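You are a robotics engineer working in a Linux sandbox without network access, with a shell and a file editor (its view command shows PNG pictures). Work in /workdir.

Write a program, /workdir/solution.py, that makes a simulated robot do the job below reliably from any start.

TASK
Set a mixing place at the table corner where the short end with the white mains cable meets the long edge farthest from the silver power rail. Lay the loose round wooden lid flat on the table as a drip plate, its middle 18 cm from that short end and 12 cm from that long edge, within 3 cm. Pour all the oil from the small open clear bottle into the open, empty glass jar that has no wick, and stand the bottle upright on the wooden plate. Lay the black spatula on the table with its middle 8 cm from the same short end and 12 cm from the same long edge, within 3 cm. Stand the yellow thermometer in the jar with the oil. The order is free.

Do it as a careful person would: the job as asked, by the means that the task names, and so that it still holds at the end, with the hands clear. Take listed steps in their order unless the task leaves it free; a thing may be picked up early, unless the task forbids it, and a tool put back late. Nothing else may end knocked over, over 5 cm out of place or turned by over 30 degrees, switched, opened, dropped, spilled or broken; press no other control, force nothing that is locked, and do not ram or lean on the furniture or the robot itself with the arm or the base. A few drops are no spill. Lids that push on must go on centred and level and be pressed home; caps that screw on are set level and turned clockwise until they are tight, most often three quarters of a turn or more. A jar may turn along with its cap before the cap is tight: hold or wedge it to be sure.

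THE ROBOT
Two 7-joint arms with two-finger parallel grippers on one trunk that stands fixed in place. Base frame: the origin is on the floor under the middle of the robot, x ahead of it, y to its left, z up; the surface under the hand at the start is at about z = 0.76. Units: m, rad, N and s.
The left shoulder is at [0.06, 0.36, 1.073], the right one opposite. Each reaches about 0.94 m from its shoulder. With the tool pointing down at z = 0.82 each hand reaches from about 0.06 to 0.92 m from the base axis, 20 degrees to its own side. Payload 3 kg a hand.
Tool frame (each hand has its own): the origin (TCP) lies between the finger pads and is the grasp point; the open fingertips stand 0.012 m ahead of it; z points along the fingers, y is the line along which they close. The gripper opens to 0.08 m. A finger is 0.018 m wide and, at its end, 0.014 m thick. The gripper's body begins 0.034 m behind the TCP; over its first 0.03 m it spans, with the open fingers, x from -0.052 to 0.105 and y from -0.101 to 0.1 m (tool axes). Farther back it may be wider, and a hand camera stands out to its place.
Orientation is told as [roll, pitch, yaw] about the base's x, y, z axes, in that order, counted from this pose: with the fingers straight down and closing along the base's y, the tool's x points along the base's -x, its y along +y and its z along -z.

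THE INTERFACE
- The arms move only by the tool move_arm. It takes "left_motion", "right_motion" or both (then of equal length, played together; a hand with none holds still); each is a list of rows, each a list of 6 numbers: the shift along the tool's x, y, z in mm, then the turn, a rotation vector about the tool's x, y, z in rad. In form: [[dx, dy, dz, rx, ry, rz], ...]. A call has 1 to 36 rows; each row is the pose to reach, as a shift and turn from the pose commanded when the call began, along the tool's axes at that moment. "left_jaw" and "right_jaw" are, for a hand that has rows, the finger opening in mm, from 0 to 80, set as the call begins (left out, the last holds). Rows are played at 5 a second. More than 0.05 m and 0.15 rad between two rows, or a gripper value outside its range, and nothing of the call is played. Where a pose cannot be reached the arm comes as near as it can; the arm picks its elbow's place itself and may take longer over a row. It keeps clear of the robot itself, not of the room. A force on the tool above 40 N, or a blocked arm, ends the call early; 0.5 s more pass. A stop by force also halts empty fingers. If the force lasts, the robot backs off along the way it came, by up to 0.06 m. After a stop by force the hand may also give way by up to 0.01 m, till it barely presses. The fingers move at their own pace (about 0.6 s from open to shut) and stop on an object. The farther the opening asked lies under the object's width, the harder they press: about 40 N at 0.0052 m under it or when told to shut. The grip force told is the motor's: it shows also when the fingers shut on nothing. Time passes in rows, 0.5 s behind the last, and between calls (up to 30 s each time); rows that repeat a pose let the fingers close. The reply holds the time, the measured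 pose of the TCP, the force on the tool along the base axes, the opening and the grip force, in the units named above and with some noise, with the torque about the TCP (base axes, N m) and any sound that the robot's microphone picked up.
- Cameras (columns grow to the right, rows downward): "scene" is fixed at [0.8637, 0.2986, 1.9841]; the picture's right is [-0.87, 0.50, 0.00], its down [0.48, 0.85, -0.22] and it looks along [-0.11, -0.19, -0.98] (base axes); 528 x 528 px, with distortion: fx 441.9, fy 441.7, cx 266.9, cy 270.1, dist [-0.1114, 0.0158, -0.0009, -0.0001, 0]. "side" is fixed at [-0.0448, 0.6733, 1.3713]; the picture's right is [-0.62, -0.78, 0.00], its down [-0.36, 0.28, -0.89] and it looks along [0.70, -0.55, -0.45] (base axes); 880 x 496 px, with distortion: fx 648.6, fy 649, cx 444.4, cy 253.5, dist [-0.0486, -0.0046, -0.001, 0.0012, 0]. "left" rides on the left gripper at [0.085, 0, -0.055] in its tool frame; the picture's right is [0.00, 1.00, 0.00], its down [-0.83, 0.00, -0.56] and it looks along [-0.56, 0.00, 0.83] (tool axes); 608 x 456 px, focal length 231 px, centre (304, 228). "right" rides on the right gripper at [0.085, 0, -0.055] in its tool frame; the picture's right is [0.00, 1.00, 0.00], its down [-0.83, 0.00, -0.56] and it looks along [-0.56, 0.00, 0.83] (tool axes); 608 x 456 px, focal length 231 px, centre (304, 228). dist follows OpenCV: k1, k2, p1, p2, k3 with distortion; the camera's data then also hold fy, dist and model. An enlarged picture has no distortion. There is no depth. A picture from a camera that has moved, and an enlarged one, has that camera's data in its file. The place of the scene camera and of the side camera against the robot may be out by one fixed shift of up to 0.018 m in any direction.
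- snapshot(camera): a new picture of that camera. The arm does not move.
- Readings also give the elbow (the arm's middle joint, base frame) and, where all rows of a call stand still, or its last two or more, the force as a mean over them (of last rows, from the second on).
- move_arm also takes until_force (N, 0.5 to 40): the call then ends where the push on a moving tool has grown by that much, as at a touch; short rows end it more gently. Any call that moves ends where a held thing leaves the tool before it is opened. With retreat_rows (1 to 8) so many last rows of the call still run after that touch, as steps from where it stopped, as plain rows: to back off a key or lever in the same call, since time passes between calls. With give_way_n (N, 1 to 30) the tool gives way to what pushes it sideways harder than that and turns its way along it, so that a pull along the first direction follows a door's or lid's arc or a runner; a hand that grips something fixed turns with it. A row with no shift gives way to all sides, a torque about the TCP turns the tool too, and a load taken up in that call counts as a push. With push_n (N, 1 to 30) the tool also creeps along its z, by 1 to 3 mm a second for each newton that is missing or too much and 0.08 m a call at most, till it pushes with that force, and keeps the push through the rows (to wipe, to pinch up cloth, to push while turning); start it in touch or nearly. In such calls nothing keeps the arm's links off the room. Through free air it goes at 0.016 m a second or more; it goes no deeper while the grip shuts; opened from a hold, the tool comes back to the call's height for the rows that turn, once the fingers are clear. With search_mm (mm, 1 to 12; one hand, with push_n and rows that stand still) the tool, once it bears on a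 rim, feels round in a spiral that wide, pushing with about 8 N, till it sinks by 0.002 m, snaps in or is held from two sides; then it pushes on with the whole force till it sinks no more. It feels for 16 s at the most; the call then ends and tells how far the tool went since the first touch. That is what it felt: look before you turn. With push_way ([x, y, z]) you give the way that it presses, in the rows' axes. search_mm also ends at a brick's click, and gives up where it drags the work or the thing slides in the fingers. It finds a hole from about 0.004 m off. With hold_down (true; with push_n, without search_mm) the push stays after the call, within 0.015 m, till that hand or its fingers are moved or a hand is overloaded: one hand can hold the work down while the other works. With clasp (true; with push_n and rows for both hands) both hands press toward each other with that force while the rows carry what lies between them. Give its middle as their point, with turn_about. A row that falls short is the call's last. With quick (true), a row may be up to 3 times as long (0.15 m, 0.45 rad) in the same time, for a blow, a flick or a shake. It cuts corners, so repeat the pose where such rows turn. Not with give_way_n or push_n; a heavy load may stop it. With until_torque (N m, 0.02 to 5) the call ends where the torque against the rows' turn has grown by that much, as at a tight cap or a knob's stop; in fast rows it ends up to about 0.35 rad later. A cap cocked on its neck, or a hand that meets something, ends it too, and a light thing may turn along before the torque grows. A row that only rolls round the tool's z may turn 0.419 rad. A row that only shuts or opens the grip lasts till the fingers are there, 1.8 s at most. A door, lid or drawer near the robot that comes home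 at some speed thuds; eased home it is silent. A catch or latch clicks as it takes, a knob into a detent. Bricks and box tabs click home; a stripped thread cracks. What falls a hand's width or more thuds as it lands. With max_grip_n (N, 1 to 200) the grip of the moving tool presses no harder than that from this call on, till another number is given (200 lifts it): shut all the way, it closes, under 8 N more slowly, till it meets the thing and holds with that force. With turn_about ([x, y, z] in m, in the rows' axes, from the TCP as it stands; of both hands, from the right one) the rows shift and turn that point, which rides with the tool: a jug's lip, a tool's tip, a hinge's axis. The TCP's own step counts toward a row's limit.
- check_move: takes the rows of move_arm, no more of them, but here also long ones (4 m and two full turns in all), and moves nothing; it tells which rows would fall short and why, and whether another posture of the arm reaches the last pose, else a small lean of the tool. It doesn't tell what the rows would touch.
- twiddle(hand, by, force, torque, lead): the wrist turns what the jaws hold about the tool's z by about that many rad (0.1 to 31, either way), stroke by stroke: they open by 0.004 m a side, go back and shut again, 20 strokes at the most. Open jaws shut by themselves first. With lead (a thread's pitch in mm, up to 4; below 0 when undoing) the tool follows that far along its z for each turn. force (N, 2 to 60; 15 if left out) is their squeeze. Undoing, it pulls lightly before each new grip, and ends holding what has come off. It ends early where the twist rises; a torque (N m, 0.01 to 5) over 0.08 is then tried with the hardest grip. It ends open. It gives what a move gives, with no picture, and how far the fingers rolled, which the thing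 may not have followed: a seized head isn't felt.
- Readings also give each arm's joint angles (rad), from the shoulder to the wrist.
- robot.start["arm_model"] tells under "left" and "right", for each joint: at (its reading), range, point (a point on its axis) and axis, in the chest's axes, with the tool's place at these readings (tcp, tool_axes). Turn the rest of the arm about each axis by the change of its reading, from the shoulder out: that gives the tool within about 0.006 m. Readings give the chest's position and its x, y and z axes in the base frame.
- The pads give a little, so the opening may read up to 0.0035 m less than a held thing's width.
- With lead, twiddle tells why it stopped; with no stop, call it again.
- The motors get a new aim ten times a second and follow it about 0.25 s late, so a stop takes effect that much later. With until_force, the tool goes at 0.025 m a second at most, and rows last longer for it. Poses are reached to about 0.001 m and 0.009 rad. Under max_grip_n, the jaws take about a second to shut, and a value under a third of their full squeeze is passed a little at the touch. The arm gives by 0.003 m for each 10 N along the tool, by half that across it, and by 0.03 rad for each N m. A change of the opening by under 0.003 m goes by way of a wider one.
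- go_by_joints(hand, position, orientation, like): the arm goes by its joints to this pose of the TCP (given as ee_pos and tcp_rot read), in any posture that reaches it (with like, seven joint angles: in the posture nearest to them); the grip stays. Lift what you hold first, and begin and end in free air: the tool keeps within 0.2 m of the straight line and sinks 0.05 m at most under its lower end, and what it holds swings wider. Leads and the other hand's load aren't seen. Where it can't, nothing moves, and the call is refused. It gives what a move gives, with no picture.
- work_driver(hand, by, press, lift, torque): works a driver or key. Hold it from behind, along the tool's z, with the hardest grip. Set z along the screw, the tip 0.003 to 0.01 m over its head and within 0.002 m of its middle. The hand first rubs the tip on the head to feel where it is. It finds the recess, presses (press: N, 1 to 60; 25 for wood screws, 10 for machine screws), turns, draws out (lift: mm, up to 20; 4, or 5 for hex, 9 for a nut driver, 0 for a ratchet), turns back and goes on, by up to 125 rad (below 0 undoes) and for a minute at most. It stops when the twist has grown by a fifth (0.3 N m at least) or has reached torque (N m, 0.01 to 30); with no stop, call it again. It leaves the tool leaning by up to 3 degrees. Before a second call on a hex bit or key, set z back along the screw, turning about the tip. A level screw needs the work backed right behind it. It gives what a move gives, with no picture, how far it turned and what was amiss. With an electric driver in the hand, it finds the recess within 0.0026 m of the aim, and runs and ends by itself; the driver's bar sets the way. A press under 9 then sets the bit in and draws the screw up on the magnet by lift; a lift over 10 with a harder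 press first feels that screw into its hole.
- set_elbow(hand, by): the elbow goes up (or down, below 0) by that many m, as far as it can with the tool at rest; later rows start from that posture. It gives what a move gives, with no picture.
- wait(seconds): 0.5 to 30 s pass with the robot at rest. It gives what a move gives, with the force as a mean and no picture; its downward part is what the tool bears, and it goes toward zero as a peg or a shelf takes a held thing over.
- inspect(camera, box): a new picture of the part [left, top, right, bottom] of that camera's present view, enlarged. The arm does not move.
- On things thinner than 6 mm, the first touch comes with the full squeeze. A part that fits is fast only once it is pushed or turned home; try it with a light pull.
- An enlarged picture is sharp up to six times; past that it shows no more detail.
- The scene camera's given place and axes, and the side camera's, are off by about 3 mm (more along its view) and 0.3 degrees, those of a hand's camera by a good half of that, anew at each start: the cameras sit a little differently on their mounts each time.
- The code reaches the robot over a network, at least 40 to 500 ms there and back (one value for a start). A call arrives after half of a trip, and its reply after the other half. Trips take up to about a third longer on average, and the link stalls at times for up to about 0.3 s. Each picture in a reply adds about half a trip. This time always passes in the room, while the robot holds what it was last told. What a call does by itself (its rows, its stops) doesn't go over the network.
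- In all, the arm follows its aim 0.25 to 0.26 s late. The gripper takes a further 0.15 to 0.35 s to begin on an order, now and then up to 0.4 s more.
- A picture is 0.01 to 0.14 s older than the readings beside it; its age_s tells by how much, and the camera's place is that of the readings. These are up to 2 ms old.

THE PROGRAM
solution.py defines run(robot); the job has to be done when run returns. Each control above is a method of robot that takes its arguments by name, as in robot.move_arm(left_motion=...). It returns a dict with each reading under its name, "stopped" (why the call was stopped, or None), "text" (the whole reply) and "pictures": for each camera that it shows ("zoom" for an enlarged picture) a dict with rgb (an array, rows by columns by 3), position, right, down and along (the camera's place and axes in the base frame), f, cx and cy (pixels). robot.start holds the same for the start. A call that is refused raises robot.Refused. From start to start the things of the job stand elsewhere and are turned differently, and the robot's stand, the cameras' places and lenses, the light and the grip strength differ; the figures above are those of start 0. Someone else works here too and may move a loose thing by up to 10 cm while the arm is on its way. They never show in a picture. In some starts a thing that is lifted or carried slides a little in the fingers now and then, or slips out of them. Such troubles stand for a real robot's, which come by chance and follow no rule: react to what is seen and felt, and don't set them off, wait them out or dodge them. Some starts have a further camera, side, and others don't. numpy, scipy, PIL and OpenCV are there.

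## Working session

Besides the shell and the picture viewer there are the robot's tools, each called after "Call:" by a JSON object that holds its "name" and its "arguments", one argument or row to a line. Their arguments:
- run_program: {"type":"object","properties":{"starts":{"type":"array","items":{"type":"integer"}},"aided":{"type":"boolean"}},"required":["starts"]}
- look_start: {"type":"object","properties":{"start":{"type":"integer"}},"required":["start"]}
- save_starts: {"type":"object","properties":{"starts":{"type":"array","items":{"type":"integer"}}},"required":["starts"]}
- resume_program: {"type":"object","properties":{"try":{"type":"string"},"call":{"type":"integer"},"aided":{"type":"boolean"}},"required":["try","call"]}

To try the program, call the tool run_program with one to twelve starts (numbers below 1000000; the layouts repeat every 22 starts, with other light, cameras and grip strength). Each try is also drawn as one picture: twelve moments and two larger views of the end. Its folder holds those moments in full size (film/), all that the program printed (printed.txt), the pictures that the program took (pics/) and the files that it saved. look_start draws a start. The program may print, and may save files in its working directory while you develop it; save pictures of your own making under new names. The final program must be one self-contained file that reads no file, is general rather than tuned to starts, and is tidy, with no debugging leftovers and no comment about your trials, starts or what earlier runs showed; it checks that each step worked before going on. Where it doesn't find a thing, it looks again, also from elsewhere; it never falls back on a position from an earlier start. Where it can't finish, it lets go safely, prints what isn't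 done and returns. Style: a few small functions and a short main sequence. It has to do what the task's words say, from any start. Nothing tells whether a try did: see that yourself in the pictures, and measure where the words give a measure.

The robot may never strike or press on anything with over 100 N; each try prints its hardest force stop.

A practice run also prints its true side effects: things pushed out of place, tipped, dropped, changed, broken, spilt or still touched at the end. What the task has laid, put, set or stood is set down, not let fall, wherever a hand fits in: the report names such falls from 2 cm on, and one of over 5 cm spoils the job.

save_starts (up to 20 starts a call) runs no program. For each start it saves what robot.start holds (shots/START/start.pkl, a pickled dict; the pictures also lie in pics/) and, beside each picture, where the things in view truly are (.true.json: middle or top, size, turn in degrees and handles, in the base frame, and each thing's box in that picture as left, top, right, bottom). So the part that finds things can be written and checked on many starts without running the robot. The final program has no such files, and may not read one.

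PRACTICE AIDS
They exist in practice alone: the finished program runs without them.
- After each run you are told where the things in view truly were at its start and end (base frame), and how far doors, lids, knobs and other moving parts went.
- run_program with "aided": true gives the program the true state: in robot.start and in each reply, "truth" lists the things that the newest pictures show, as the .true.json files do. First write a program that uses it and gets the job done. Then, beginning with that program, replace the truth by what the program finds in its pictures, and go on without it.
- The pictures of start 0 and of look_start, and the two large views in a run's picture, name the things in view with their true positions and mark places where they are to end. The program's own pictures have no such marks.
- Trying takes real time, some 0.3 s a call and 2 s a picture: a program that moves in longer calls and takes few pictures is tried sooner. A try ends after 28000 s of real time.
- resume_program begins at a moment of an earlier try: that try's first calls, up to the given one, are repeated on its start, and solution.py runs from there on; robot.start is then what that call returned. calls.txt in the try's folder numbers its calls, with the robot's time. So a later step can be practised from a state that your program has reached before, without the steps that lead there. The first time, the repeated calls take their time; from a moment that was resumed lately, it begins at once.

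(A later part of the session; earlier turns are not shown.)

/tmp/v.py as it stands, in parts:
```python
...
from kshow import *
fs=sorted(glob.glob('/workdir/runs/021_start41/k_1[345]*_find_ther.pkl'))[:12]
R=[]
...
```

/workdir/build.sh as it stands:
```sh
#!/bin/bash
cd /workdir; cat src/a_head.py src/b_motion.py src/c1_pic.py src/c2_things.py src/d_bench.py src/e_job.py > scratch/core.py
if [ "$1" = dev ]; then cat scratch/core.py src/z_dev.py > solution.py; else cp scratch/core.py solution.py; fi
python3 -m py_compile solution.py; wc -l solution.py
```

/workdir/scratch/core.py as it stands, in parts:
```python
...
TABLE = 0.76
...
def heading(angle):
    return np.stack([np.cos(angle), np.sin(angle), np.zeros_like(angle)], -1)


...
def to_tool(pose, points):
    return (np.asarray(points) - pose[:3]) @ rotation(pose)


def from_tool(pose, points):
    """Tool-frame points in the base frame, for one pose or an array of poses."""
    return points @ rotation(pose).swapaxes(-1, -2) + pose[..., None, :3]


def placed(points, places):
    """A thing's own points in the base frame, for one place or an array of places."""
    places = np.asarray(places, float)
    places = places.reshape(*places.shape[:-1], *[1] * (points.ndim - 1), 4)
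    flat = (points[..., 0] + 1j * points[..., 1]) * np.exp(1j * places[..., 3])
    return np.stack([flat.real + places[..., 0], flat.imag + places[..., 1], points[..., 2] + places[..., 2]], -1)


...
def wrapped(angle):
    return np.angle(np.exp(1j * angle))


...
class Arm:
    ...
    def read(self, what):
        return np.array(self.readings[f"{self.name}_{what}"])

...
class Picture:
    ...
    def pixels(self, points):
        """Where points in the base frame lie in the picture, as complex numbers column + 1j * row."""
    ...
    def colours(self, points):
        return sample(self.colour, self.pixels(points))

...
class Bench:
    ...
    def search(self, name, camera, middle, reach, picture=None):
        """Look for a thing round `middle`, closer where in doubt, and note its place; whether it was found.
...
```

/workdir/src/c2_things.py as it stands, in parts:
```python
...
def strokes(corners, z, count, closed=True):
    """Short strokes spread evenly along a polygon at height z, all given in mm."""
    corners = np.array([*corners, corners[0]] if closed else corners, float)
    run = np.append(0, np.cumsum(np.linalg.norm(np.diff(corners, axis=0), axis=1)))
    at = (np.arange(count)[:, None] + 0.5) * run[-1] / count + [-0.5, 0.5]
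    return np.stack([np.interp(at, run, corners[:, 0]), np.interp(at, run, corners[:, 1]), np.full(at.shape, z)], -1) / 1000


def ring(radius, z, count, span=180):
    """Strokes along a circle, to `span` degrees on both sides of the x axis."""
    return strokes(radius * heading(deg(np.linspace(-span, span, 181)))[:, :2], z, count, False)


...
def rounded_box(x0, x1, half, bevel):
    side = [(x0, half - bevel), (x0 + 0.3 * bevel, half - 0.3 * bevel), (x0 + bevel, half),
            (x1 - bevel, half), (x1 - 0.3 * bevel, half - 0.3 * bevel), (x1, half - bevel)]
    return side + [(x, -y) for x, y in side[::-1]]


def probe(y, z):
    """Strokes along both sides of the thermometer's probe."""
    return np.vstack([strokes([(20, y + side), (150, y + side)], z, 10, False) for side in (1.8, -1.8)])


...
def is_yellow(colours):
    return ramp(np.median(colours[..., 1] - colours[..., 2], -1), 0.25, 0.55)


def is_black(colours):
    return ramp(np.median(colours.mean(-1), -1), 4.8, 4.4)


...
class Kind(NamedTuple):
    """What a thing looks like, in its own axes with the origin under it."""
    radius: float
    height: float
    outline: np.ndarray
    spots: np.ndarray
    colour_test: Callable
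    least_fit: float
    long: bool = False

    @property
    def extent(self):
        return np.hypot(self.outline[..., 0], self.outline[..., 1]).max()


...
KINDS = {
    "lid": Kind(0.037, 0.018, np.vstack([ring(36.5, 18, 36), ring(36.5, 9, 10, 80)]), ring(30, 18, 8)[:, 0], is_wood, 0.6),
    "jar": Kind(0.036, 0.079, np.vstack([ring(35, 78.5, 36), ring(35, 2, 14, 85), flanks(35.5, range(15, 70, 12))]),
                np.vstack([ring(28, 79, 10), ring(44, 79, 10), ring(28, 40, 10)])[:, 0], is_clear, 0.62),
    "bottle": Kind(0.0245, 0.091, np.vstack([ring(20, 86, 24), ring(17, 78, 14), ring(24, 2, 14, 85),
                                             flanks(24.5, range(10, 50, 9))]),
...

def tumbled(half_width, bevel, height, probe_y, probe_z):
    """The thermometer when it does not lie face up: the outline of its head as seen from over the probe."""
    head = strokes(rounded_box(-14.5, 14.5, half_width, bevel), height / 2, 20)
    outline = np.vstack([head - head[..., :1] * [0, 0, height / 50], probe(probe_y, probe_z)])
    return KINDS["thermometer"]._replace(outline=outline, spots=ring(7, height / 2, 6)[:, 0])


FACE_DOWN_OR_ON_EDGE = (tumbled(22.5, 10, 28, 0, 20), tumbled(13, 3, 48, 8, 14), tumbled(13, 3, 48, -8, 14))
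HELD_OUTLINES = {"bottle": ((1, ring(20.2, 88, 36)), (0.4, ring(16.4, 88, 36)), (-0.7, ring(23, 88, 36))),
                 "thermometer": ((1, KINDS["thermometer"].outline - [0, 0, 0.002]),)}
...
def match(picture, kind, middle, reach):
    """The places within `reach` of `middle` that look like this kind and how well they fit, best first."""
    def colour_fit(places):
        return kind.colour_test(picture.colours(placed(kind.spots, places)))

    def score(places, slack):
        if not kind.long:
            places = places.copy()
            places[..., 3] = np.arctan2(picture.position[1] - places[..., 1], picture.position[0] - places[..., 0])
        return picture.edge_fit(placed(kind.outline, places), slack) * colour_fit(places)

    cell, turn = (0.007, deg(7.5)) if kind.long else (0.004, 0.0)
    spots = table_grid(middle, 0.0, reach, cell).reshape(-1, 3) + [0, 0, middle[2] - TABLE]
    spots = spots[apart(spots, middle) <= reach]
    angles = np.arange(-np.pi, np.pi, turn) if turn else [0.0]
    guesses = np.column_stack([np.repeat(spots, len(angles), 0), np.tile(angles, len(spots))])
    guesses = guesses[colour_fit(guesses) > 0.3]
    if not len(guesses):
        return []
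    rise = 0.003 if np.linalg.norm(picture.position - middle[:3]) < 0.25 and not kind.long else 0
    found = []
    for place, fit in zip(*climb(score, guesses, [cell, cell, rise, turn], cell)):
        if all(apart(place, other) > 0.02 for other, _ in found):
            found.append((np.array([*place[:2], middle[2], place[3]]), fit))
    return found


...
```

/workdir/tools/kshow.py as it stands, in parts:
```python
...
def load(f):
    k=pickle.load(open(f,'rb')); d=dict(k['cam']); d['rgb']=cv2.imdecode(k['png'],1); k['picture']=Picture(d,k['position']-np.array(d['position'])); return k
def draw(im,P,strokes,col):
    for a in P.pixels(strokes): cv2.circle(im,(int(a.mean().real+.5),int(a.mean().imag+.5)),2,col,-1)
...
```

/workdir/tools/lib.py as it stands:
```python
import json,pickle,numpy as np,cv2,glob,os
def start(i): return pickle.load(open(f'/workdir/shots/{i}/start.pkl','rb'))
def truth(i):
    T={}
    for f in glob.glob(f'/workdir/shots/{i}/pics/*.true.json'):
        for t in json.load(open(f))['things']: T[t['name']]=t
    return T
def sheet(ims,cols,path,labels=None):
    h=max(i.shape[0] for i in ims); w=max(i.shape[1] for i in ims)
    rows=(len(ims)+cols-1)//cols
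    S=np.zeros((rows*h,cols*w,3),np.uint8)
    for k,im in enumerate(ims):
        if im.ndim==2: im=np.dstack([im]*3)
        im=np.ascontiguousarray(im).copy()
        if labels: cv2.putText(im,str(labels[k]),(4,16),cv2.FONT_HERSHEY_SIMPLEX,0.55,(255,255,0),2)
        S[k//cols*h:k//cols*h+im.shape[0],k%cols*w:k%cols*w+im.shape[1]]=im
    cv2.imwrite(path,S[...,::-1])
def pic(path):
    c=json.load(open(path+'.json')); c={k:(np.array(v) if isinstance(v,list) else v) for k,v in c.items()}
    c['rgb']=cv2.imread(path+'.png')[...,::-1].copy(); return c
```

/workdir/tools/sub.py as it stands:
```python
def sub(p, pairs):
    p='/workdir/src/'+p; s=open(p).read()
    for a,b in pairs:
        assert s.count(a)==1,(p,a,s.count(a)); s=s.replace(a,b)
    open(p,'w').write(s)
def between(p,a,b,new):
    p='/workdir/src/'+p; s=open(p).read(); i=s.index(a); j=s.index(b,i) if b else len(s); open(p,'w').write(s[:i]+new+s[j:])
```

```bash
cd /workdir; python3 tools/kshow.py 022_start43:134,136,147 022_start46:135,137,141; ls runs/022_start46/k_13* runs/022_start46/k_14*;  awk '/^121 /,/^152 /' runs/022_start46/log.txt | grep -E "FIND therm|TRUTH|GRASP" | cut -c1-200
```

```text
runs/022_start46/k_131_find_ther.pkl
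runs/022_start46/k_135_find_ther.pkl
runs/022_start46/k_137_find_ther.pkl
runs/022_start46/k_138_find_ther.pkl
runs/022_start46/k_139_find_ther.pkl
runs/022_start46/k_141_find_ther.pkl
runs/022_start46/k_143_find_ther.pkl
runs/022_start46/k_147_find_ther.pkl
runs/022_start46/k_149_find_ther.pkl
      TRUTH thermometer [0.757, 0.06, 0.775] y23.0 t97
   FIND thermometer d=1.24 reach=0.02 fits  0.0s
   FIND thermometer d=1.30 reach=0.45 fits 0.82 err right -90.3 xy -10.6,-112.5 a 117.2 2.7s
   GRASP thermometer left [0.    0.    0.018 3.142 0.   ] angle -5.41 17s
   FIND thermometer d=0.34 reach=0.125 fits 0.80 err right 58.9 xy -17.3,-113.5 a 117.4 1.0s
   FIND thermometer d=0.16 reach=0.035 fits 0.71/0.71 err right 59.2 xy -18.2,-115.0 a 117.6 1.1s
   FIND thermometer d=0.16 reach=0.014 fits 0.73 err right 58.9 xy -17.5,-113.7 a 117.2 1.1s
   FIND thermometer d=0.18 reach=0.014 fits 0.71 err right 61.2 xy -35.4,-139.1 a -59.3 1.0s
   FIND thermometer d=0.14 reach=0.02 fits 0.80/0.62/0.55 err right 76.6 xy -8.6,-130.8 a -67.8 1.0s
   FIND thermometer d=0.34 reach=0.125 fits 0.79 err right 58.9 xy -17.2,-113.4 a 117.4 0.9s
   GRASP thermometer left [0.    0.    0.018 3.142 0.   ] angle -5.40 13s
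   FIND thermometer d=0.33 reach=0.125 fits 0.80 err right 58.9 xy -17.1,-113.3 a 117.4 0.9s
   FIND thermometer d=0.16 reach=0.035 fits 0.79/0.74 err right 61.3 xy -34.6,-138.2 a -59.3 1.0s
   FIND thermometer d=0.18 reach=0.014 fits 0.79/0.52 err right 61.5 xy -34.6,-138.5 a -59.3 0.9s
   FIND thermometer d=0.16 reach=0.014 fits 0.75 err right 59.2 xy -18.2,-115.1 a 117.6 1.0s
```

View /workdir/view/a.png

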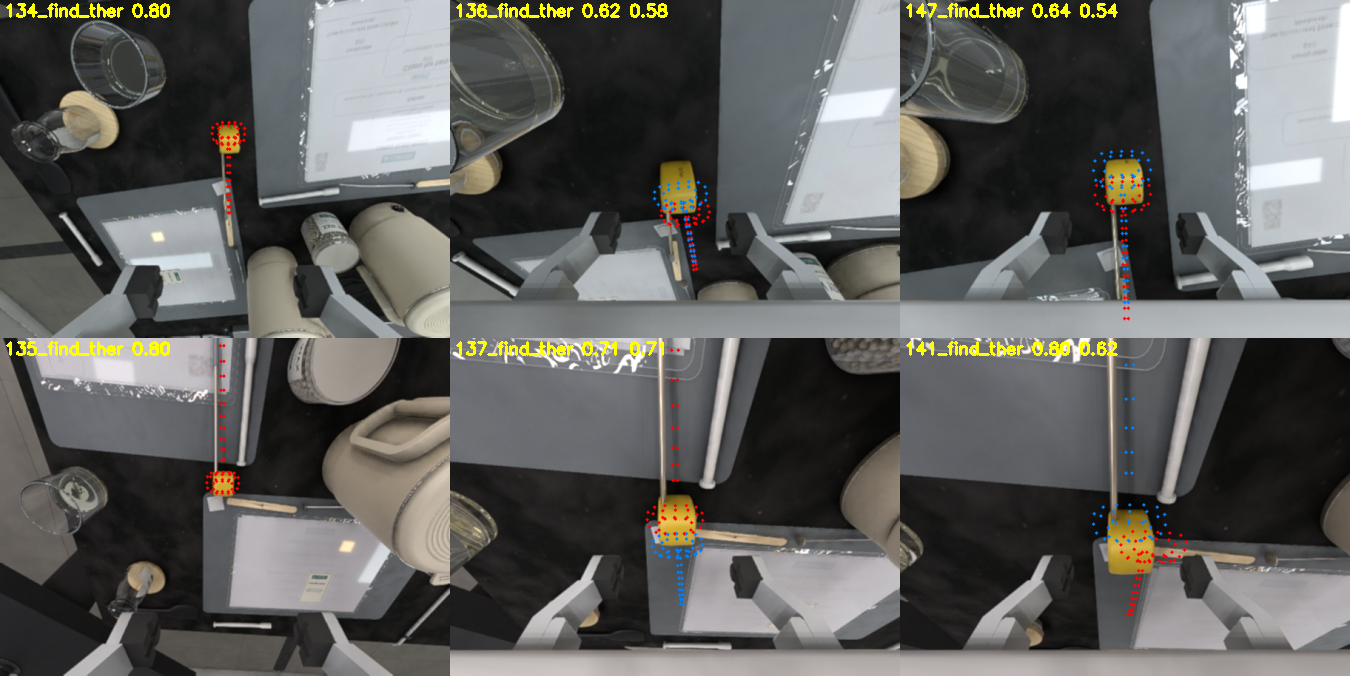

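```bash
cd /workdir; cat /tmp/v.py; grep -E "FIND therm|TRUTH therm" runs/021_start41/log.txt | cut -c1-140 | tail -22; ls runs/021_start41/*ther* | tr '\n' ' ' | sed 's#runs/021_start41/##g'
```

```text
import sys; sys.path.insert(0,'/workdir/tools')
from kshow import *
fs=sorted(glob.glob('/workdir/runs/021_start41/k_1[345]*_find_ther.pkl'))[:12]
R=[]
for f in fs:
    k=load(f); P=k['picture']; d=np.linalg.norm(P.position-k['middle'][:3])
    res=[(match(P,kind,k['middle'],min(k['reach'],0.125)) or [(np.zeros(4),0)])[0] for kind in [KINDS['thermometer']]+list(FACE_DOWN_OR_ON_EDGE)]
    print(f[-20:],round(d,2),[(round(float(fit),2),np.round(p[:2],3).tolist()) for p,fit in res])
    if d<0.4 and len(R)<6:
        i=int(np.argmax([r[1] for r in res])); im=P.data['rgb'].copy(); draw(im,P,placed(([KINDS['thermometer']]+list(FACE_DOWN_OR_ON_EDGE))[i].outline,res[i][0]),(255,0,0))
        s=450/max(im.shape[:2]); R.append((cv2.resize(im,None,fx=s,fy=s,interpolation=cv2.INTER_AREA),f[-19:-14]+str(i)))
sheet([r[0] for r in R],3,'/workdir/view/a.png',[r[1] for r in R])
   FIND thermometer d=0.34 reach=0.125 fits 0.91 err right 61.3 xy -102.7,42.4 a 112.7 1.1s
   FIND thermometer d=0.16 reach=0.035 fits 0.78/0.62 err right 60.7 xy -103.4,44.6 a 112.7 1.0s
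   FIND thermometer d=0.14 reach=0.02 fits 0.68 err right 62.6 xy -97.1,33.1 a 113.9 1.2s
   FIND thermometer d=1.33 reach=0.02 fits 0.89 err right 106.3 xy -103.3,39.6 a 114.6 0.9s
   FIND thermometer d=0.34 reach=0.125 fits 0.91 err right 59.6 xy -102.7,43.1 a 112.3 1.0s
   FIND thermometer d=0.16 reach=0.035 fits 0.78/0.63 err right 63.0 xy -104.0,43.9 a 113.0 0.9s
   FIND thermometer d=0.16 reach=0.014 fits 0.77/0.63 err right 63.2 xy -104.4,44.4 a 113.0 0.9s
   FIND thermometer d=0.15 reach=0.014 fits 0.78/0.64 err right 63.2 xy -104.2,43.9 a 113.0 1.1s
   FIND thermometer d=0.34 reach=0.125 fits 0.90 err right 63.2 xy -103.0,42.1 a 112.5 0.8s
   FIND thermometer d=0.34 reach=0.125 fits 0.91 err right 62.0 xy -102.6,42.2 a 112.5 1.0s
   FIND thermometer d=0.16 reach=0.035 fits 0.77 err right 62.7 xy -95.4,30.2 a 113.0 0.9s
   FIND thermometer d=0.33 reach=0.125 fits 0.90 err right 62.4 xy -103.2,42.3 a 112.5 1.0s
   FIND thermometer d=0.34 reach=0.125 fits 0.92 err right 62.0 xy -103.1,42.9 a 112.5 1.3s
   FIND thermometer d=0.16 reach=0.035 fits 0.78 err right 62.4 xy -95.4,30.7 a 113.2 1.1s
   FIND thermometer d=0.33 reach=0.125 fits 0.90 err right 62.4 xy -103.1,42.4 a 112.5 1.1s
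   FIND thermometer d=0.34 reach=0.125 fits 0.90 err right 61.7 xy -102.6,42.7 a 112.3 1.1s
   FIND thermometer d=0.16 reach=0.035 fits 0.76 err right 63.2 xy -95.4,30.3 a 113.2 1.0s
   FIND thermometer d=0.33 reach=0.125 fits 0.91 err right 63.2 xy -103.1,42.2 a 112.5 1.1s
   FIND thermometer d=0.34 reach=0.125 fits 0.91 err right 62.5 xy -102.6,42.5 a 112.5 1.0s
   FIND thermometer d=0.16 reach=0.035 fits 0.77 err right 62.4 xy -95.3,30.5 a 113.0 1.0s
   FIND thermometer d=0.33 reach=0.125 fits 0.90 err right 61.9 xy -103.1,42.9 a 112.5 0.9s
   FIND thermometer d=1.33 reach=0.02 fits 0.89 err right 106.4 xy -103.2,39.9 a 114.4 0.7s
k_008_find_ther.pkl k_032_find_ther.pkl k_058_find_ther.pkl k_107_find_ther.pkl k_111_find_ther.pkl k_113_find_ther.pkl k_115_find_ther.pkl k_134_find_ther.pkl k_138_find_ther.pkl k_140_find_ther.pkl k_142_find_ther.pkl k_146_find_ther.pkl k_148_find_ther.pkl k_149_find_ther.pkl k_150_find_ther.pkl k_152_find_ther.pkl k_165_find_ther.pkl k_169_find_ther.pkl k_171_find_ther.pkl k_172_find_ther.pkl k_173_find_ther.pkl k_175_find_ther.pkl k_179_find_ther.pkl k_181_find_ther.pkl k_183_find_ther.pkl k_187_find_ther.pkl k_189_find_ther.pkl k_191_find_ther.pkl k_195_find_ther.pkl k_197_find_ther.pkl k_199_find_ther.pkl k_203_find_ther.pkl k_205_find_ther.pkl k_207_find_ther.pkl k_216_find_ther.pkl k_220_find_ther.pkl k_222_find_ther.pkl k_224_find_ther.pkl k_238_find_ther.pkl k_242_find_ther.pkl k_244_find_ther.pkl k_245_find_ther.pkl k_246_find_ther.pkl k_248_find_ther.pkl k_252_find_ther.pkl k_254_find_ther.pkl k_256_find_ther.pkl k_260_find_ther.pkl k_262_find_ther.pkl k_264_find_ther.pkl k_268_find_ther.pkl k_270_find_ther.pkl k_272_find_ther.pkl k_276_find_ther.pkl k_278_find_ther.pkl k_280_find_ther.pkl k_289_find_ther.pkl 
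```

```bash
cd /workdir; python3 - <<'E'
import sys; sys.path.insert(0,'tools')
from kshow import *
ims=[]
for f in ['022_start46/k_141','022_start46/k_137','022_start43/k_147','022_start43/k_136']:
    k=load(glob.glob('/workdir/runs/'+f+'*')[0]); P=k['picture']; c=P.pixels(k['middle'][:3]+[0,0,.02]); im=P.data['rgb']; s=int(0.06*P.data['f']/0.15)
    x,y=int(c.real),int(c.imag); im=cv2.copyMakeBorder(im,s,s,s,s,0)[y:y+2*s,x:x+2*s]; ims.append(cv2.resize(im,(380,380),interpolation=cv2.INTER_CUBIC)); print(P.data['rgb'].shape,P.data['f'])
sheet(ims,4,'/workdir/view/a.png',['']*4)
E
```

```text
(456, 608, 3) 230.9
(456, 608, 3) 230.9
(456, 608, 3) 230.9
(456, 608, 3) 230.9
```

View /workdir/view/a.png

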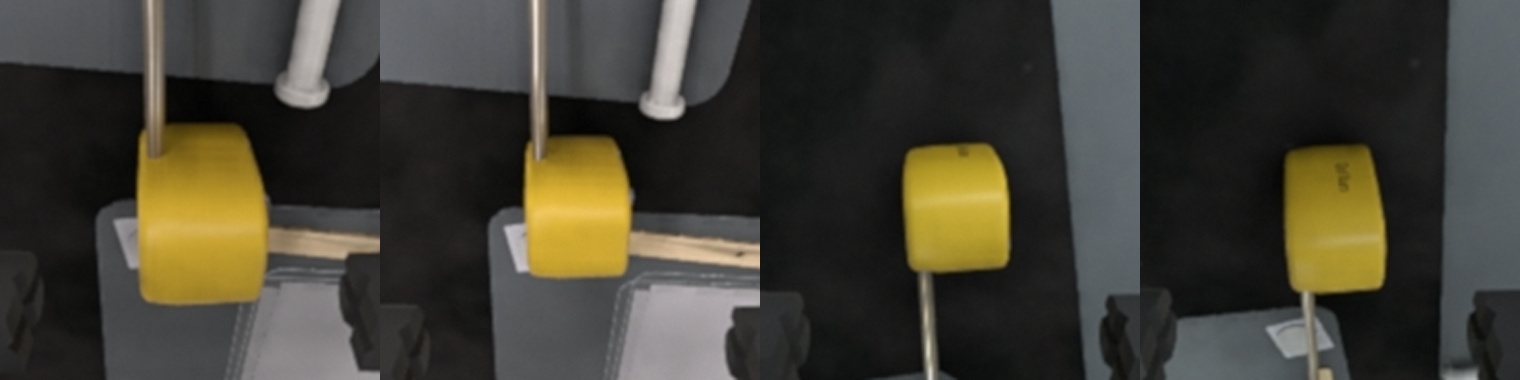

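```bash
cd /workdir; cp -r src scratch/src_before_023; cat > /tmp/edit1.py <<'E'
import sys; sys.path.insert(0,'/workdir/tools')
from sub import *
sub('c2_things.py',[
('''def tumbled(half_width, bevel, height, probe_y, probe_z):
    """The thermometer when it does not lie face up: the outline of its head as seen from over the probe."""
    head = strokes(rounded_box(-14.5, 14.5, half_width, bevel), height / 2, 20)
    outline = np.vstack([head - head[..., :1] * [0, 0, height / 50], probe(probe_y, probe_z)])
    return KINDS["thermometer"]._replace(outline=outline, spots=ring(7, height / 2, 6)[:, 0])


FACE_DOWN_OR_ON_EDGE = (tumbled(22.5, 10, 28, 0, 20), tumbled(13, 3, 48, 8, 14), tumbled(13, 3, 48, -8, 14))
''','''def tumbled(half_width, bevel, height, probe_y, probe_z, end):
    """The thermometer when it does not lie face up, as seen from over one end of it."""
    head = strokes(rounded_box(-14.5, 14.5, half_width, bevel), height / 2, 20)
    outline = np.vstack([head - end * head[..., :1] * [0, 0, height / 50], probe(probe_y, probe_z)])
    return KINDS["thermometer"]._replace(outline=outline, spots=ring(7, height / 2, 6)[:, 0])


FACE_DOWN_OR_ON_EDGE = [tumbled(*shape, end) for end in (1, -1)
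                        for shape in ((22.5, 10, 28, 0, 20), (13, 3, 48, 9.5, 14), (13, 3, 48, -9.5, 14))]
'''),
('''    angles = np.arange(-np.pi, np.pi, turn) if turn else [0.0]
''','''    close = np.linalg.norm(picture.position - middle[:3]) < 0.25
    angles = middle[3] + turn * (np.arange(-3, 4) if close else np.arange(-24, 24)) if kind.long else [0.0]
'''),
('''    rise = 0.003 if np.linalg.norm(picture.position - middle[:3]) < 0.25 and not kind.long else 0
''','''    rise = 0.003 if close and not kind.long else 0
'''),
])
E
python3 /tmp/edit1.py; ./build.sh dev
cat > /tmp/w.py <<'E'
import sys; sys.path.insert(0,'/workdir/tools')
from kshow import *
for run,first,n in (('021_start41',134,11),('022_start43',130,9),('022_start46',131,9),('021_start40',120,4),('021_start42',120,4)):
    fs=[f for f in sorted(glob.glob(f'/workdir/runs/{run}/k_*_find_ther.pkl')) if int(f.split('k_')[1][:3])>=first][:n]; a=None
    for f in fs:
        k=load(f); P=k['picture']; d=np.linalg.norm(P.position-k['middle'][:3]); c=np.array(k['truth']['thermometer']['centre'])
        if d>0.5 and a is not None: continue
        mid=k['middle'].copy()
        if d<0.25: mid=np.array([*(c-0.069*heading(a))[:2],TABLE,a])+[0.004,-0.003,0,0.05]
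        if d<0.25 and k['reach']<0.02: continue
        res=[(match(P,kind,mid,k['reach']) or [(np.zeros(4),0)])[0] for kind in [KINDS['thermometer']]+list(FACE_DOWN_OR_ON_EDGE)]
        b=max(res,key=lambda r:r[1])
        if d>0.25: a=b[0][3]
        def e(p): v=(p[:3]-(c-0.069*heading(a))); return f'{1000*v@heading(a):.0f},{1000*v@heading(a+np.pi/2):.0f},{np.degrees(wrapped(p[3]-a)):.0f}'
        print(run[-2:],f[-17:-14],round(d,2),' '.join(f'{fit:.2f}' for p,fit in res),'| up',e(res[0][0]),'best',e(b[0]))
E
python3 /tmp/w.py
```

```text
1210 solution.py
41 134 1.26 0.58 0.65 0.68 0.54 0.79 0.88 0.64 | up -2,6,1 best 5,-0,0
41 138 0.34 0.39 0.71 0.89 0.57 0.68 0.93 0.56 | up 29,-7,-117 best -5,0,0
41 140 0.16 0.39 0.51 0.83 0.55 0.62 0.72 0.54 | up 7,11,-0 best 1,1,-1
41 142 0.33 0.43 0.70 0.89 0.59 0.69 0.92 0.57 | up -2,2,4 best -4,0,0
41 146 0.34 0.41 0.69 0.88 0.61 0.70 0.94 0.56 | up 28,-12,-118 best -5,0,0
41 148 0.16 0.40 0.54 0.81 0.53 0.62 0.74 0.55 | up 6,11,-0 best 1,2,-1
41 152 0.14 0.37 0.46 0.74 0.48 0.56 0.59 0.52 | up 16,11,-0 best -2,2,-1
41 169 0.34 0.41 0.72 0.91 0.59 0.68 0.92 0.55 | up -2,2,4 best -5,0,0
43 130 1.28 0.32 0.73 0.66 0.96 0.73 0.67 0.97 | up 1,-2,-88 best 0,-1,0
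43 134 0.34 0.38 0.62 0.58 0.82 0.60 0.61 0.84 | up -8,-10,-0 best -0,-1,0
43 136 0.16 0.38 0.54 0.57 0.66 0.65 0.48 0.65 | up 21,-7,9 best 30,8,7
43 141 0.35 0.40 0.61 0.60 0.82 0.61 0.59 0.84 | up -9,-11,-0 best -0,-2,0
43 145 0.36 0.32 0.70 0.62 0.85 0.66 0.63 0.90 | up 12,-11,0 best -2,-2,0
43 147 0.16 0.35 0.49 0.39 0.64 0.50 0.41 0.70 | up -7,-10,0 best -1,-3,2
46 131 1.3 0.44 0.68 0.83 0.76 0.65 0.80 0.71 | up 13,-5,77 best 7,-3,0
46 135 0.34 0.52 0.73 0.84 0.75 0.70 0.89 0.73 | up -4,11,-0 best -7,1,0
46 137 0.16 0.48 0.57 0.78 0.62 0.54 0.93 0.69 | up -12,-29,-2 best -29,4,-2
46 141 0.14 0.46 0.52 0.70 0.60 0.56 0.83 0.74 | up 13,11,-0 best -3,4,-4
46 143 0.34 0.48 0.70 0.82 0.75 0.72 0.87 0.73 | up -8,-26,177 best -7,1,0
46 147 0.33 0.48 0.70 0.83 0.75 0.72 0.88 0.73 | up -3,10,0 best -6,1,0
46 149 0.16 0.50 0.54 0.77 0.62 0.54 0.87 0.68 | up -13,-28,-2 best -28,3,-1
40 135 1.38 0.80 0.71 0.61 0.50 0.71 0.61 0.47 | up 1,-0,0 best 1,-0,0
40 139 0.36 0.95 0.72 0.69 0.69 0.67 0.76 0.72 | up 2,-2,0 best 2,-2,0
40 141 0.16 0.96 0.51 0.61 0.58 0.56 0.72 0.74 | up 1,0,-0 best 1,0,-0
40 143 0.14 0.96 0.56 0.56 0.56 0.61 0.76 0.75 | up 1,0,-0 best 1,0,-0
42 136 1.33 0.86 0.73 0.73 0.72 0.76 0.69 0.70 | up 1,-2,0 best 1,-2,0
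42 140 0.35 0.95 0.58 0.73 0.63 0.61 0.77 0.74 | up 0,1,0 best 0,1,0
42 142 0.16 0.99 0.50 0.55 0.55 0.60 0.75 0.76 | up 0,0,0 best 0,0,0
42 144 0.14 0.99 0.69 0.60 0.53 0.80 0.66 0.64 | up -0,0,0 best -0,0,0
```

```bash
cd /workdir; cat > /tmp/edit2.py <<'E'
import sys; sys.path.insert(0,'/workdir/tools')
from sub import *
sub('c2_things.py',[
('''    head = strokes(rounded_box(-14.5, 14.5, half_width, bevel), height / 2, 20)
    outline = np.vstack([head - end * head[..., :1] * [0, 0, height / 50], probe(probe_y, probe_z)])
    return KINDS["thermometer"]._replace(outline=outline, spots=ring(7, height / 2, 6)[:, 0])
''','''    head = strokes(rounded_box(-14.5, 14.5, half_width, bevel), height / 2, 20)
    head = head - end * head[..., :1] * [0, 0, height / 50]
    return KINDS["thermometer"]._replace(outline=np.vstack([head, probe(probe_y, probe_z)]), colour_test=is_all_yellow,
                                         spots=0.6 * head[::3, 0] + 0.4 * head.mean((0, 1)))
'''),
('''def is_black(colours):''','''def is_all_yellow(colours):
    return is_yellow(colours[..., None, :]).min(-1)


def is_black(colours):'''),
])
E
python3 /tmp/edit2.py; ./build.sh dev; python3 /tmp/w.py
```

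```text
1215 solution.py
41 134 1.26 0.58 0.62 0.68 0.54 0.79 0.88 0.59 | up -2,6,1 best 5,-0,0
41 138 0.34 0.39 0.52 0.89 0.57 0.49 0.93 0.56 | up 29,-7,-117 best -5,0,0
41 140 0.16 0.39 0.42 0.82 0.55 0.39 0.80 0.58 | up 7,11,-0 best 1,1,-0
41 142 0.33 0.43 0.54 0.89 0.59 0.46 0.92 0.57 | up -2,2,4 best -4,0,0
41 146 0.34 0.41 0.59 0.88 0.61 0.49 0.94 0.56 | up 28,-12,-118 best -5,0,0
41 148 0.16 0.40 0.43 0.81 0.53 0.39 0.93 0.64 | up 6,11,-0 best -28,1,-0
41 152 0.14 0.37 0.40 0.74 0.47 0.39 0.59 0.52 | up 16,11,-0 best -2,2,-1
41 169 0.34 0.41 0.58 0.91 0.59 0.50 0.92 0.55 | up -2,2,4 best -5,0,0
43 130 1.28 0.32 0.63 0.66 0.96 0.62 0.67 0.97 | up 1,-2,-88 best 0,-1,0
43 134 0.34 0.38 0.52 0.58 0.82 0.51 0.61 0.84 | up -8,-10,-0 best -0,-1,0
43 136 0.16 0.38 0.52 0.57 0.64 0.56 0.48 0.65 | up 21,-7,9 best -4,-2,1
43 141 0.35 0.40 0.53 0.60 0.82 0.49 0.59 0.84 | up -9,-11,-0 best -0,-2,0
43 145 0.36 0.32 0.54 0.62 0.85 0.54 0.63 0.90 | up 12,-11,0 best -2,-2,0
43 147 0.16 0.35 0.46 0.39 0.64 0.47 0.41 0.70 | up -7,-10,0 best -1,-3,2
46 131 1.3 0.44 0.65 0.83 0.71 0.62 0.80 0.70 | up 13,-5,77 best 7,-3,0
46 135 0.34 0.52 0.63 0.84 0.75 0.57 0.89 0.73 | up -4,11,-0 best -7,1,0
46 137 0.16 0.48 0.41 0.78 0.62 0.46 0.91 0.64 | up -12,-29,-2 best -28,4,-2
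46 141 0.14 0.46 0.47 0.70 0.52 0.45 0.82 0.72 | up 13,11,-0 best -3,4,-4
46 143 0.34 0.48 0.59 0.82 0.75 0.53 0.87 0.73 | up -8,-26,177 best -7,1,0
46 147 0.33 0.48 0.60 0.83 0.75 0.54 0.88 0.73 | up -3,10,0 best -6,1,0
46 149 0.16 0.50 0.45 0.77 0.62 0.43 0.85 0.64 | up -13,-28,-2 best -27,3,-2
40 135 1.38 0.80 0.00 0.50 0.26 0.00 0.19 0.22 | up 1,-0,0 best 1,-0,0
40 139 0.36 0.95 0.86 0.00 0.00 0.75 0.00 0.00 | up 2,-2,0 best 2,-2,0
40 141 0.16 0.96 0.00 0.00 0.00 0.26 0.00 0.00 | up 1,0,-0 best 1,0,-0
40 143 0.14 0.96 0.00 0.00 0.00 0.00 0.00 0.00 | up 1,0,-0 best 1,0,-0
42 136 1.33 0.86 0.75 0.14 0.12 0.81 0.11 0.09 | up 1,-2,0 best 1,-2,0
42 140 0.35 0.95 0.50 0.00 0.00 0.45 0.00 0.00 | up 0,1,0 best 0,1,0
42 142 0.16 0.99 0.00 0.27 0.21 0.00 0.00 0.00 | up 0,0,0 best 0,0,0
42 144 0.14 0.99 0.00 0.49 0.45 0.31 0.17 -0.00 | up -0,0,0 best -0,0,0
```

```bash
cd /workdir; cat > /tmp/edit3.py <<'E'
import sys; sys.path.insert(0,'/workdir/tools')
from sub import *
sub('c2_things.py',[
('''                                         spots=0.6 * head[::3, 0] + 0.4 * head.mean((0, 1)))
''','''                                         spots=0.6 * head[::3, 0] + 0.4 * head.mean((0, 1)), near_end=end)
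'''),
('''    long: bool = False

''','''    long: bool = False
    near_end: int = 0

'''),
('''        return kind.colour_test(picture.colours(placed(kind.spots, places)))
''','''        facing = kind.near_end * np.sum((picture.position - places[..., :3]) * heading(places[..., 3]), -1) >= 0
        return facing * kind.colour_test(picture.colours(placed(kind.spots, places)))
'''),
])
E
python3 /tmp/edit3.py; ./build.sh dev; python3 /tmp/w.py | head -21
```

```text
1217 solution.py
41 134 1.26 0.58 0.58 0.45 0.54 0.79 0.88 0.59 | up -2,6,1 best 5,-0,0
41 138 0.34 0.39 0.52 0.89 0.57 0.44 0.52 0.56 | up 29,-7,-117 best 4,0,0
41 140 0.16 0.39 0.42 0.82 0.55 0.00 0.00 0.00 | up 7,11,-0 best 1,1,-0
41 142 0.33 0.43 0.54 0.89 0.56 0.45 0.54 0.57 | up -2,2,4 best 3,0,0
41 146 0.34 0.41 0.59 0.88 0.55 0.42 0.52 0.56 | up 28,-12,-118 best 3,0,0
41 148 0.16 0.40 0.43 0.81 0.53 0.00 0.00 0.00 | up 6,11,-0 best 1,2,-1
41 152 0.14 0.37 0.40 0.74 0.47 0.00 0.00 0.00 | up 16,11,-0 best -2,2,-1
41 169 0.34 0.41 0.58 0.91 0.57 0.47 0.52 0.55 | up -2,2,4 best 3,0,0
43 130 1.28 0.32 0.63 0.66 0.96 0.42 0.58 0.65 | up 1,-1,-88 best -0,-1,0
43 134 0.34 0.38 0.46 0.54 0.58 0.51 0.61 0.84 | up -8,-10,-0 best -0,-1,0
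43 136 0.16 0.38 0.00 0.00 0.00 0.56 0.48 0.65 | up 21,-7,9 best -4,-2,1
43 141 0.35 0.40 0.48 0.51 0.56 0.49 0.59 0.84 | up -9,-11,-0 best -0,-2,0
43 145 0.36 0.32 0.44 0.55 0.52 0.54 0.63 0.90 | up 12,-11,0 best -2,-2,0
43 147 0.16 0.35 0.00 0.00 0.00 0.47 0.41 0.70 | up -7,-10,0 best -1,-3,2
46 131 1.3 0.44 0.65 0.83 0.71 0.62 0.49 0.60 | up 13,-5,77 best 7,-3,0
46 135 0.34 0.52 0.57 0.84 0.68 0.57 0.45 0.73 | up -4,11,-0 best 2,1,0
46 137 0.16 0.48 0.40 0.78 0.62 0.00 0.00 0.00 | up -12,-29,-2 best 1,-0,1
46 141 0.14 0.46 0.47 0.70 0.52 0.00 0.00 0.00 | up 13,11,-0 best -0,1,-1
46 143 0.34 0.48 0.59 0.82 0.69 0.53 0.43 0.73 | up -8,-26,177 best 2,1,0
46 147 0.33 0.48 0.60 0.83 0.69 0.54 0.42 0.73 | up -3,9,1 best 2,1,0
46 149 0.16 0.50 0.45 0.77 0.62 0.00 0.00 0.00 | up -13,-29,-2 best 2,1,-0
```

```bash
cd /workdir; for s in 45 46; do awk '/GRASP bottle/,/GRASP therm/' runs/022_start$s/log.txt | grep -E "FIND (lid|bottle)|HOLD|TRUTH.*(bottle|lid)|until_force|SURVEY|CARRY" | sed -E 's/ q\[[^]]*\]//; s/ corner.*//' | cut -c1-200 | tail -22; grep "TRUTH.*lid" runs/022_start$s/log.txt | tail -1; done
```

```text
   HOLD bottle fit 1.21 change mm [ 0.4  0.  -2.6] deg [ 0. -0.] now [0.0021 0.     0.0735 0.     1.0821]
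   CARRY to_pour z 0.872 mid [0.514 0.009] to [ 0.516  0.008  0.869 -2.612  1.082] 4s
      TRUTH oil bottle [0.518, 0.008, 0.839] y-3.0 t1
      TRUTH oil bottle [0.546, 0.026, 0.856] y-14.0 t48
      TRUTH oil bottle [0.551, 0.028, 0.871] y-48.0 t82
      TRUTH oil bottle [0.575, 0.042, 0.895] y-97.0 t121
      TRUTH oil bottle [0.522, 0.01, 0.841] y-3.0 t7
   HOLD bottle fit 1.21 change mm [ 0.   0.8 -3.7] deg [ 0. -0.] now [1.8000e-03 8.0000e-04 7.2400e-02 0.0000e+00 1.0821e+00]
   FIND lid d=1.35 reach=0.125 fits 0.61/0.21/0.11 err right 1.0 xy 0.8,1.1 0.1s
   CARRY to_rest z 0.872 mid [0.511 0.005] to [ 5.070e-01  1.000e-03  8.750e-01 -2.507e+00  1.082e+00] 1s
      TRUTH oil bottle [0.512, 0.003, 0.846] y3.0 t7
   HOLD bottle fit 1.22 change mm [ 0.   0.5 -4.5] deg [ 0. -0.] now [1.8000e-03 5.0000e-04 7.1600e-02 0.0000e+00 1.0821e+00]
   FIND lid d=1.35 reach=0.125 fits 0.84/0.25/0.14 err right 1.6 xy 1.3,1.6 0.1s
   CARRY to_rest z 0.875 mid [0.507 0.001] to [ 5.070e-01  1.000e-03  8.750e-01 -2.507e+00  1.082e+00] 1s
93 t=194.7 move_arm until_force=3 left[15] p[0.5069, 0.0007, 0.8547] r[0.003, 1.08, -2.501] F[1.1, -0.5, -1.1] gap 0.0389 g37.3
      TRUTH oil bottle [0.512, 0.004, 0.825] y3.0 t7
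94 t=195.7 move_arm until_force=3 left[15] p[0.507, 0.0008, 0.8544] r[0.005, 1.08, -2.501] F[1.1, 0.0, 1.0] gap 0.0389 g37.5 STOPPED stopped in row 2 (left hand): the force on the tool changed by as m
      TRUTH oil bottle [0.517, 0.007, 0.822] y3.0 t0
   FIND bottle d=0.36 reach=0.04 fits 0.87/0.30 err right 0.0 xy 1.0,1.6 0.2s
   FIND lid d=1.35 reach=0.02 fits 1.09 err right 1.6 xy 1.3,1.6 0.1s
   FIND bottle d=1.33 reach=0.02 fits 0.78/0.23 err right 0.0 xy 3.3,1.6 0.0s
   SURVEY undone ['thermometer']
      TRUTH wooden lid [0.507, 0.001, 0.769] y157.0 t0
   HOLD bottle fit 1.31 change mm [ 0.   0.  -4.1] deg [ 0. -0.] now [0.0018 0.     0.0727 0.     1.0821]
   CARRY to_pour z 0.873 mid [0.502 0.05 ] to [ 0.5    0.05   0.87  -2.012  1.082] 3s
      TRUTH oil bottle [0.501, 0.052, 0.839] y35.0 t0
      TRUTH oil bottle [0.517, 0.082, 0.853] y26.0 t45
      TRUTH oil bottle [0.517, 0.085, 0.867] y-9.0 t80
      TRUTH oil bottle [0.53, 0.108, 0.891] y-65.0 t118
      TRUTH oil bottle [0.505, 0.058, 0.839] y35.0 t10
   HOLD bottle fit 1.25 change mm [-0.4  0.  -5.2] deg [ 0. -0.] now [0.0014 0.     0.0716 0.     1.0821]
   FIND lid d=1.37 reach=0.125 fits  0.0s
   CARRY to_rest z 0.873 mid [0.489 0.006] to [ 0.478 -0.037  0.876 -2.066  1.082] 1s
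      TRUTH oil bottle [0.483, -0.029, 0.847] y32.0 t10
   HOLD bottle fit 1.17 change mm [ 1.5  0.2 -3. ] deg [ 0. -0.] now [3.3000e-03 2.0000e-04 7.3800e-02 0.0000e+00 1.0821e+00]
   FIND lid d=1.37 reach=0.125 fits 0.76 err right -2.9 xy 9.0,2.2 0.1s
   CARRY to_rest z 0.876 mid [ 0.478 -0.037] to [ 0.478 -0.037  0.876 -2.066  1.082] 1s
94 t=200.6 move_arm until_force=3 left[15] p[0.4785, -0.0371, 0.8556] r[0.009, 1.082, -2.058] F[-0.2, -0.3, -0.1] gap 0.0392 g20.7
      TRUTH oil bottle [0.483, -0.029, 0.825] y32.0 t10
95 t=201.6 move_arm until_force=3 left[15] p[0.4785, -0.0373, 0.8555] r[0.009, 1.082, -2.058] F[0.0, -0.3, 0.4] gap 0.0392 g20.7 STOPPED stopped in row 2 (left hand): the force on the tool changed by 
      TRUTH oil bottle [0.487, -0.023, 0.822] y33.0 t0
   FIND bottle d=0.36 reach=0.04 fits 0.86/0.29/0.28 err right 0.0 xy -1.0,-0.8 0.2s
   FIND lid d=1.37 reach=0.02 fits 0.99/0.16 err right -2.2 xy 7.0,1.7 0.1s
   FIND bottle d=1.35 reach=0.02 fits 0.59/0.06/0.05 err right 0.0 xy 0.5,-1.1 0.0s
   SURVEY undone ['thermometer']
      TRUTH wooden lid [0.48, -0.038, 0.769] y-142.0 t0
```

```bash
cd /workdir; python3 - <<'E'
import glob,re,numpy as np
for d in sorted(glob.glob('/workdir/runs/0*')):
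    if d.split('/')[-1]<'016': continue
    try: L=open(d+'/log.txt').read().split('\n')
    except: continue
    on=False; out=[]; pitch=0; g=0; lid=None; bot=None; p0=None
    for l in L:
        if 'GRASP' in l: on='bottle' in l; p0=None
        m=re.search(r'r\[(\S+), (\S+), \S+\] F.* gap (\S+) g(\S+)',l)
        if m:
            pitch=np.degrees(float(m[2])); gg=float(m[4])
            if on and gg>5 and p0 is None: p0=pitch; g=gg
        m=re.search(r'wooden lid \[(.*?)\]',l)
        if m: lid=np.array(eval(m[1]))
        m=re.search(r'oil bottle \[(.*?)\] y\S+ t(\d+)',l)
        if m:
            bot=np.array(eval(m[1]))
            if on and p0 is not None and gg>5: out.append(f'{p0-pitch:.0f}:{m[2]}')
    if out: print(d.split('/')[-1],f'g{g:.0f}',' '.join(out[-8:]),f'off {1000*np.hypot(*(lid-bot)[:2]):.0f}')
E
```

```text
016_start15 g24 0:0 0:0 55:55 90:90 128:128 0:0 -0:0 -0:0 off 1
016_start16 g25 0:2 0:2 55:55 90:90 128:128 0:0 0:0 0:0 off 3
016_start17 g31 0:0 0:0 55:55 90:90 128:128 0:0 -0:0 -0:0 off 2
016_start18 g42 0:2 0:2 55:53 90:88 128:126 0:3 0:3 0:3 off 4
016_start19 g29 -0:1 54:55 90:90 128:128 -0:1 -0:1 -0:1 off 2
016_start20 g24 -0:1 -0:0 55:55 90:90 128:128 -0:1 0:1 0:1 off 2
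016_start21 g39 -0:4 -0:4 55:59 90:94 128:132 0:4 0:4 -0:4 off 5
016_start6 g27 0:0 0:0 55:55 90:90 128:128 0:4 0:4 0:4 off 7
018_start22 g38 0:0 0:0 55:55 90:90 128:128 0:0 0:0 0:0 off 0
018_start23 g30 0:0 0:0 55:54 90:89 128:127 0:1 0:1 0:1 off 2
018_start24 g29 -0:1 -0:1 55:50 89:85 128:123 0:5 -0:5 -0:5 off 9
018_start25 g21 -0:1 55:55 90:90 128:128 0:1 0:1 0:1 off 2
018_start26 g32 0:0 -0:0 54:51 90:86 128:124 -0:4 -0:4 -0:4 off 1
018_start27 g45 -0:0 55:55 90:90 128:128 -0:0 -0:0 -0:0 -0:0 off 6
018_start28 g27 -0:0 -0:0 55:55 90:90 128:128 0:0 0:0 0:0 off 1
018_start29 g36 -0:1 0:0 55:55 90:90 128:128 -0:0 0:0 0:0 off 1
018_start30 g31 -0:0 -0:0 55:55 90:90 128:128 -0:0 -0:0 -0:0 off 2
018_start31 g33 -0:1 0:1 55:56 90:91 128:129 -0:1 -0:1 -0:1 off 6
019_start29 g36 0:0 55:55 90:90 128:128 0:1 0:0 0:0 off 1
019_start32 g34 0:0 -0:0 55:55 90:90 128:128 -0:0 -0:0 -0:0 off 2
019_start33 g40 0:1 55:54 90:89 128:127 0:2 0:2 0:2 off 3
019_start34 g22 -0:2 -0:2 55:57 90:91 128:130 -0:2 -1:1 -1:1 off 1
019_start35 g21 0:1 0:1 55:55 90:90 128:128 0:1 0:1 0:1 off 1
019_start36 g41 -0:1 -0:1 55:55 90:90 128:128 -0:1 0:1 0:1 off 4
019_start37 g24 0:0 55:55 90:90 128:128 0:0 0:0 0:0 off 2
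019_start38 g38 0:0 0:0 55:55 90:90 128:128 0:0 0:0 0:0 off 1
020_start39 g28 0:0 -0:89 off 92
020_start40 g22 -0:7 0:0 0:0 55:55 0:0 -0:0 -0:0 -0:0 off 318
020_start41 g28 0:0 -0:0 0:0 -0:0 55:55 -0:0 -0:0 -0:0 off 291
020_start42 g35 -0:0 -0:0 -0:0 -0:0 55:55 -0:0 -0:0 -0:5 off 85
020_start43 g32 -0:2 -0:2 -0:2 0:3 55:58 -0:7 -0:10 -0:10 off 285
021_start39 g28 -0:0 55:55 90:90 128:128 -0:0 -0:0 -0:0 off 4
021_start40 g21 -0:6 -0:6 55:58 90:93 128:131 -0:3 -0:3 -0:3 off 1
021_start41 g30 -0:1 -0:1 55:55 90:90 128:128 -0:1 0:1 0:1 off 1
021_start42 g35 0:0 0:0 55:55 90:90 128:128 -0:1 -0:0 0:0 off 1
022_start41 g29 -0:1 -0:1 55:55 90:90 128:128 0:1 -0:1 -0:1 off 1
022_start43 g32 0:1 0:1 55:58 90:93 128:131 -0:3 0:3 0:3 off 7
022_start44 g36 -0:1 -0:1 55:55 90:90 128:128 -0:1 -0:1 -0:1 off 2
022_start45 g37 0:1 0:1 55:48 90:82 128:121 0:7 0:7 0:7 off 12
022_start46 g21 -0:0 -0:0 55:45 90:80 128:118 -0:10 -0:10 -0:10 off 17
```

```bash
cd /workdir; ls runs/022_start46/*hold* runs/022_start45/*hold* runs/020_start43/*hold*; python3 - <<'E'
import sys; sys.path.insert(0,'tools')
from kshow import *
fs=sorted(glob.glob('/workdir/runs/022_start46/*hold_bott*'))+sorted(glob.glob('/workdir/runs/022_start45/*hold_bott*'))
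ims=[];labs=[]
for f in fs:
    k=load(f); P=k['picture']; im=P.data['rgb'].copy()
    o=np.vstack([ring(24,2,24),ring(20.2,88,24)])
    draw(im,P,from_tool(k['pose'],to_tool(k['hold'],o.reshape(-1,3))).reshape(-1,2,3),(255,0,0))
    s=min(450/im.shape[1],450/im.shape[0]); ims.append(cv2.resize(im,None,fx=s,fy=s,interpolation=cv2.INTER_AREA)); labs.append(f[-22:-14]+' t%d'%k['truth']['oil bottle']['tilt'])
sheet(ims,3,'/workdir/view/a.png',labs)
E
```

```text
runs/020_start43/k_091_hold_bott.pkl
runs/020_start43/k_103_hold_bott.pkl
runs/020_start43/k_127_hold_bott.pkl
runs/020_start43/k_139_hold_bott.pkl
runs/020_start43/k_163_hold_bott.pkl
runs/020_start43/k_175_hold_bott.pkl
runs/020_start43/k_199_hold_bott.pkl
runs/020_start43/k_211_hold_bott.pkl
runs/022_start45/k_071_hold_bott.pkl
runs/022_start45/k_082_hold_bott.pkl
runs/022_start45/k_088_hold_bott.pkl
runs/022_start46/k_072_hold_bott.pkl
runs/022_start46/k_083_hold_bott.pkl
runs/022_start46/k_089_hold_bott.pkl
```

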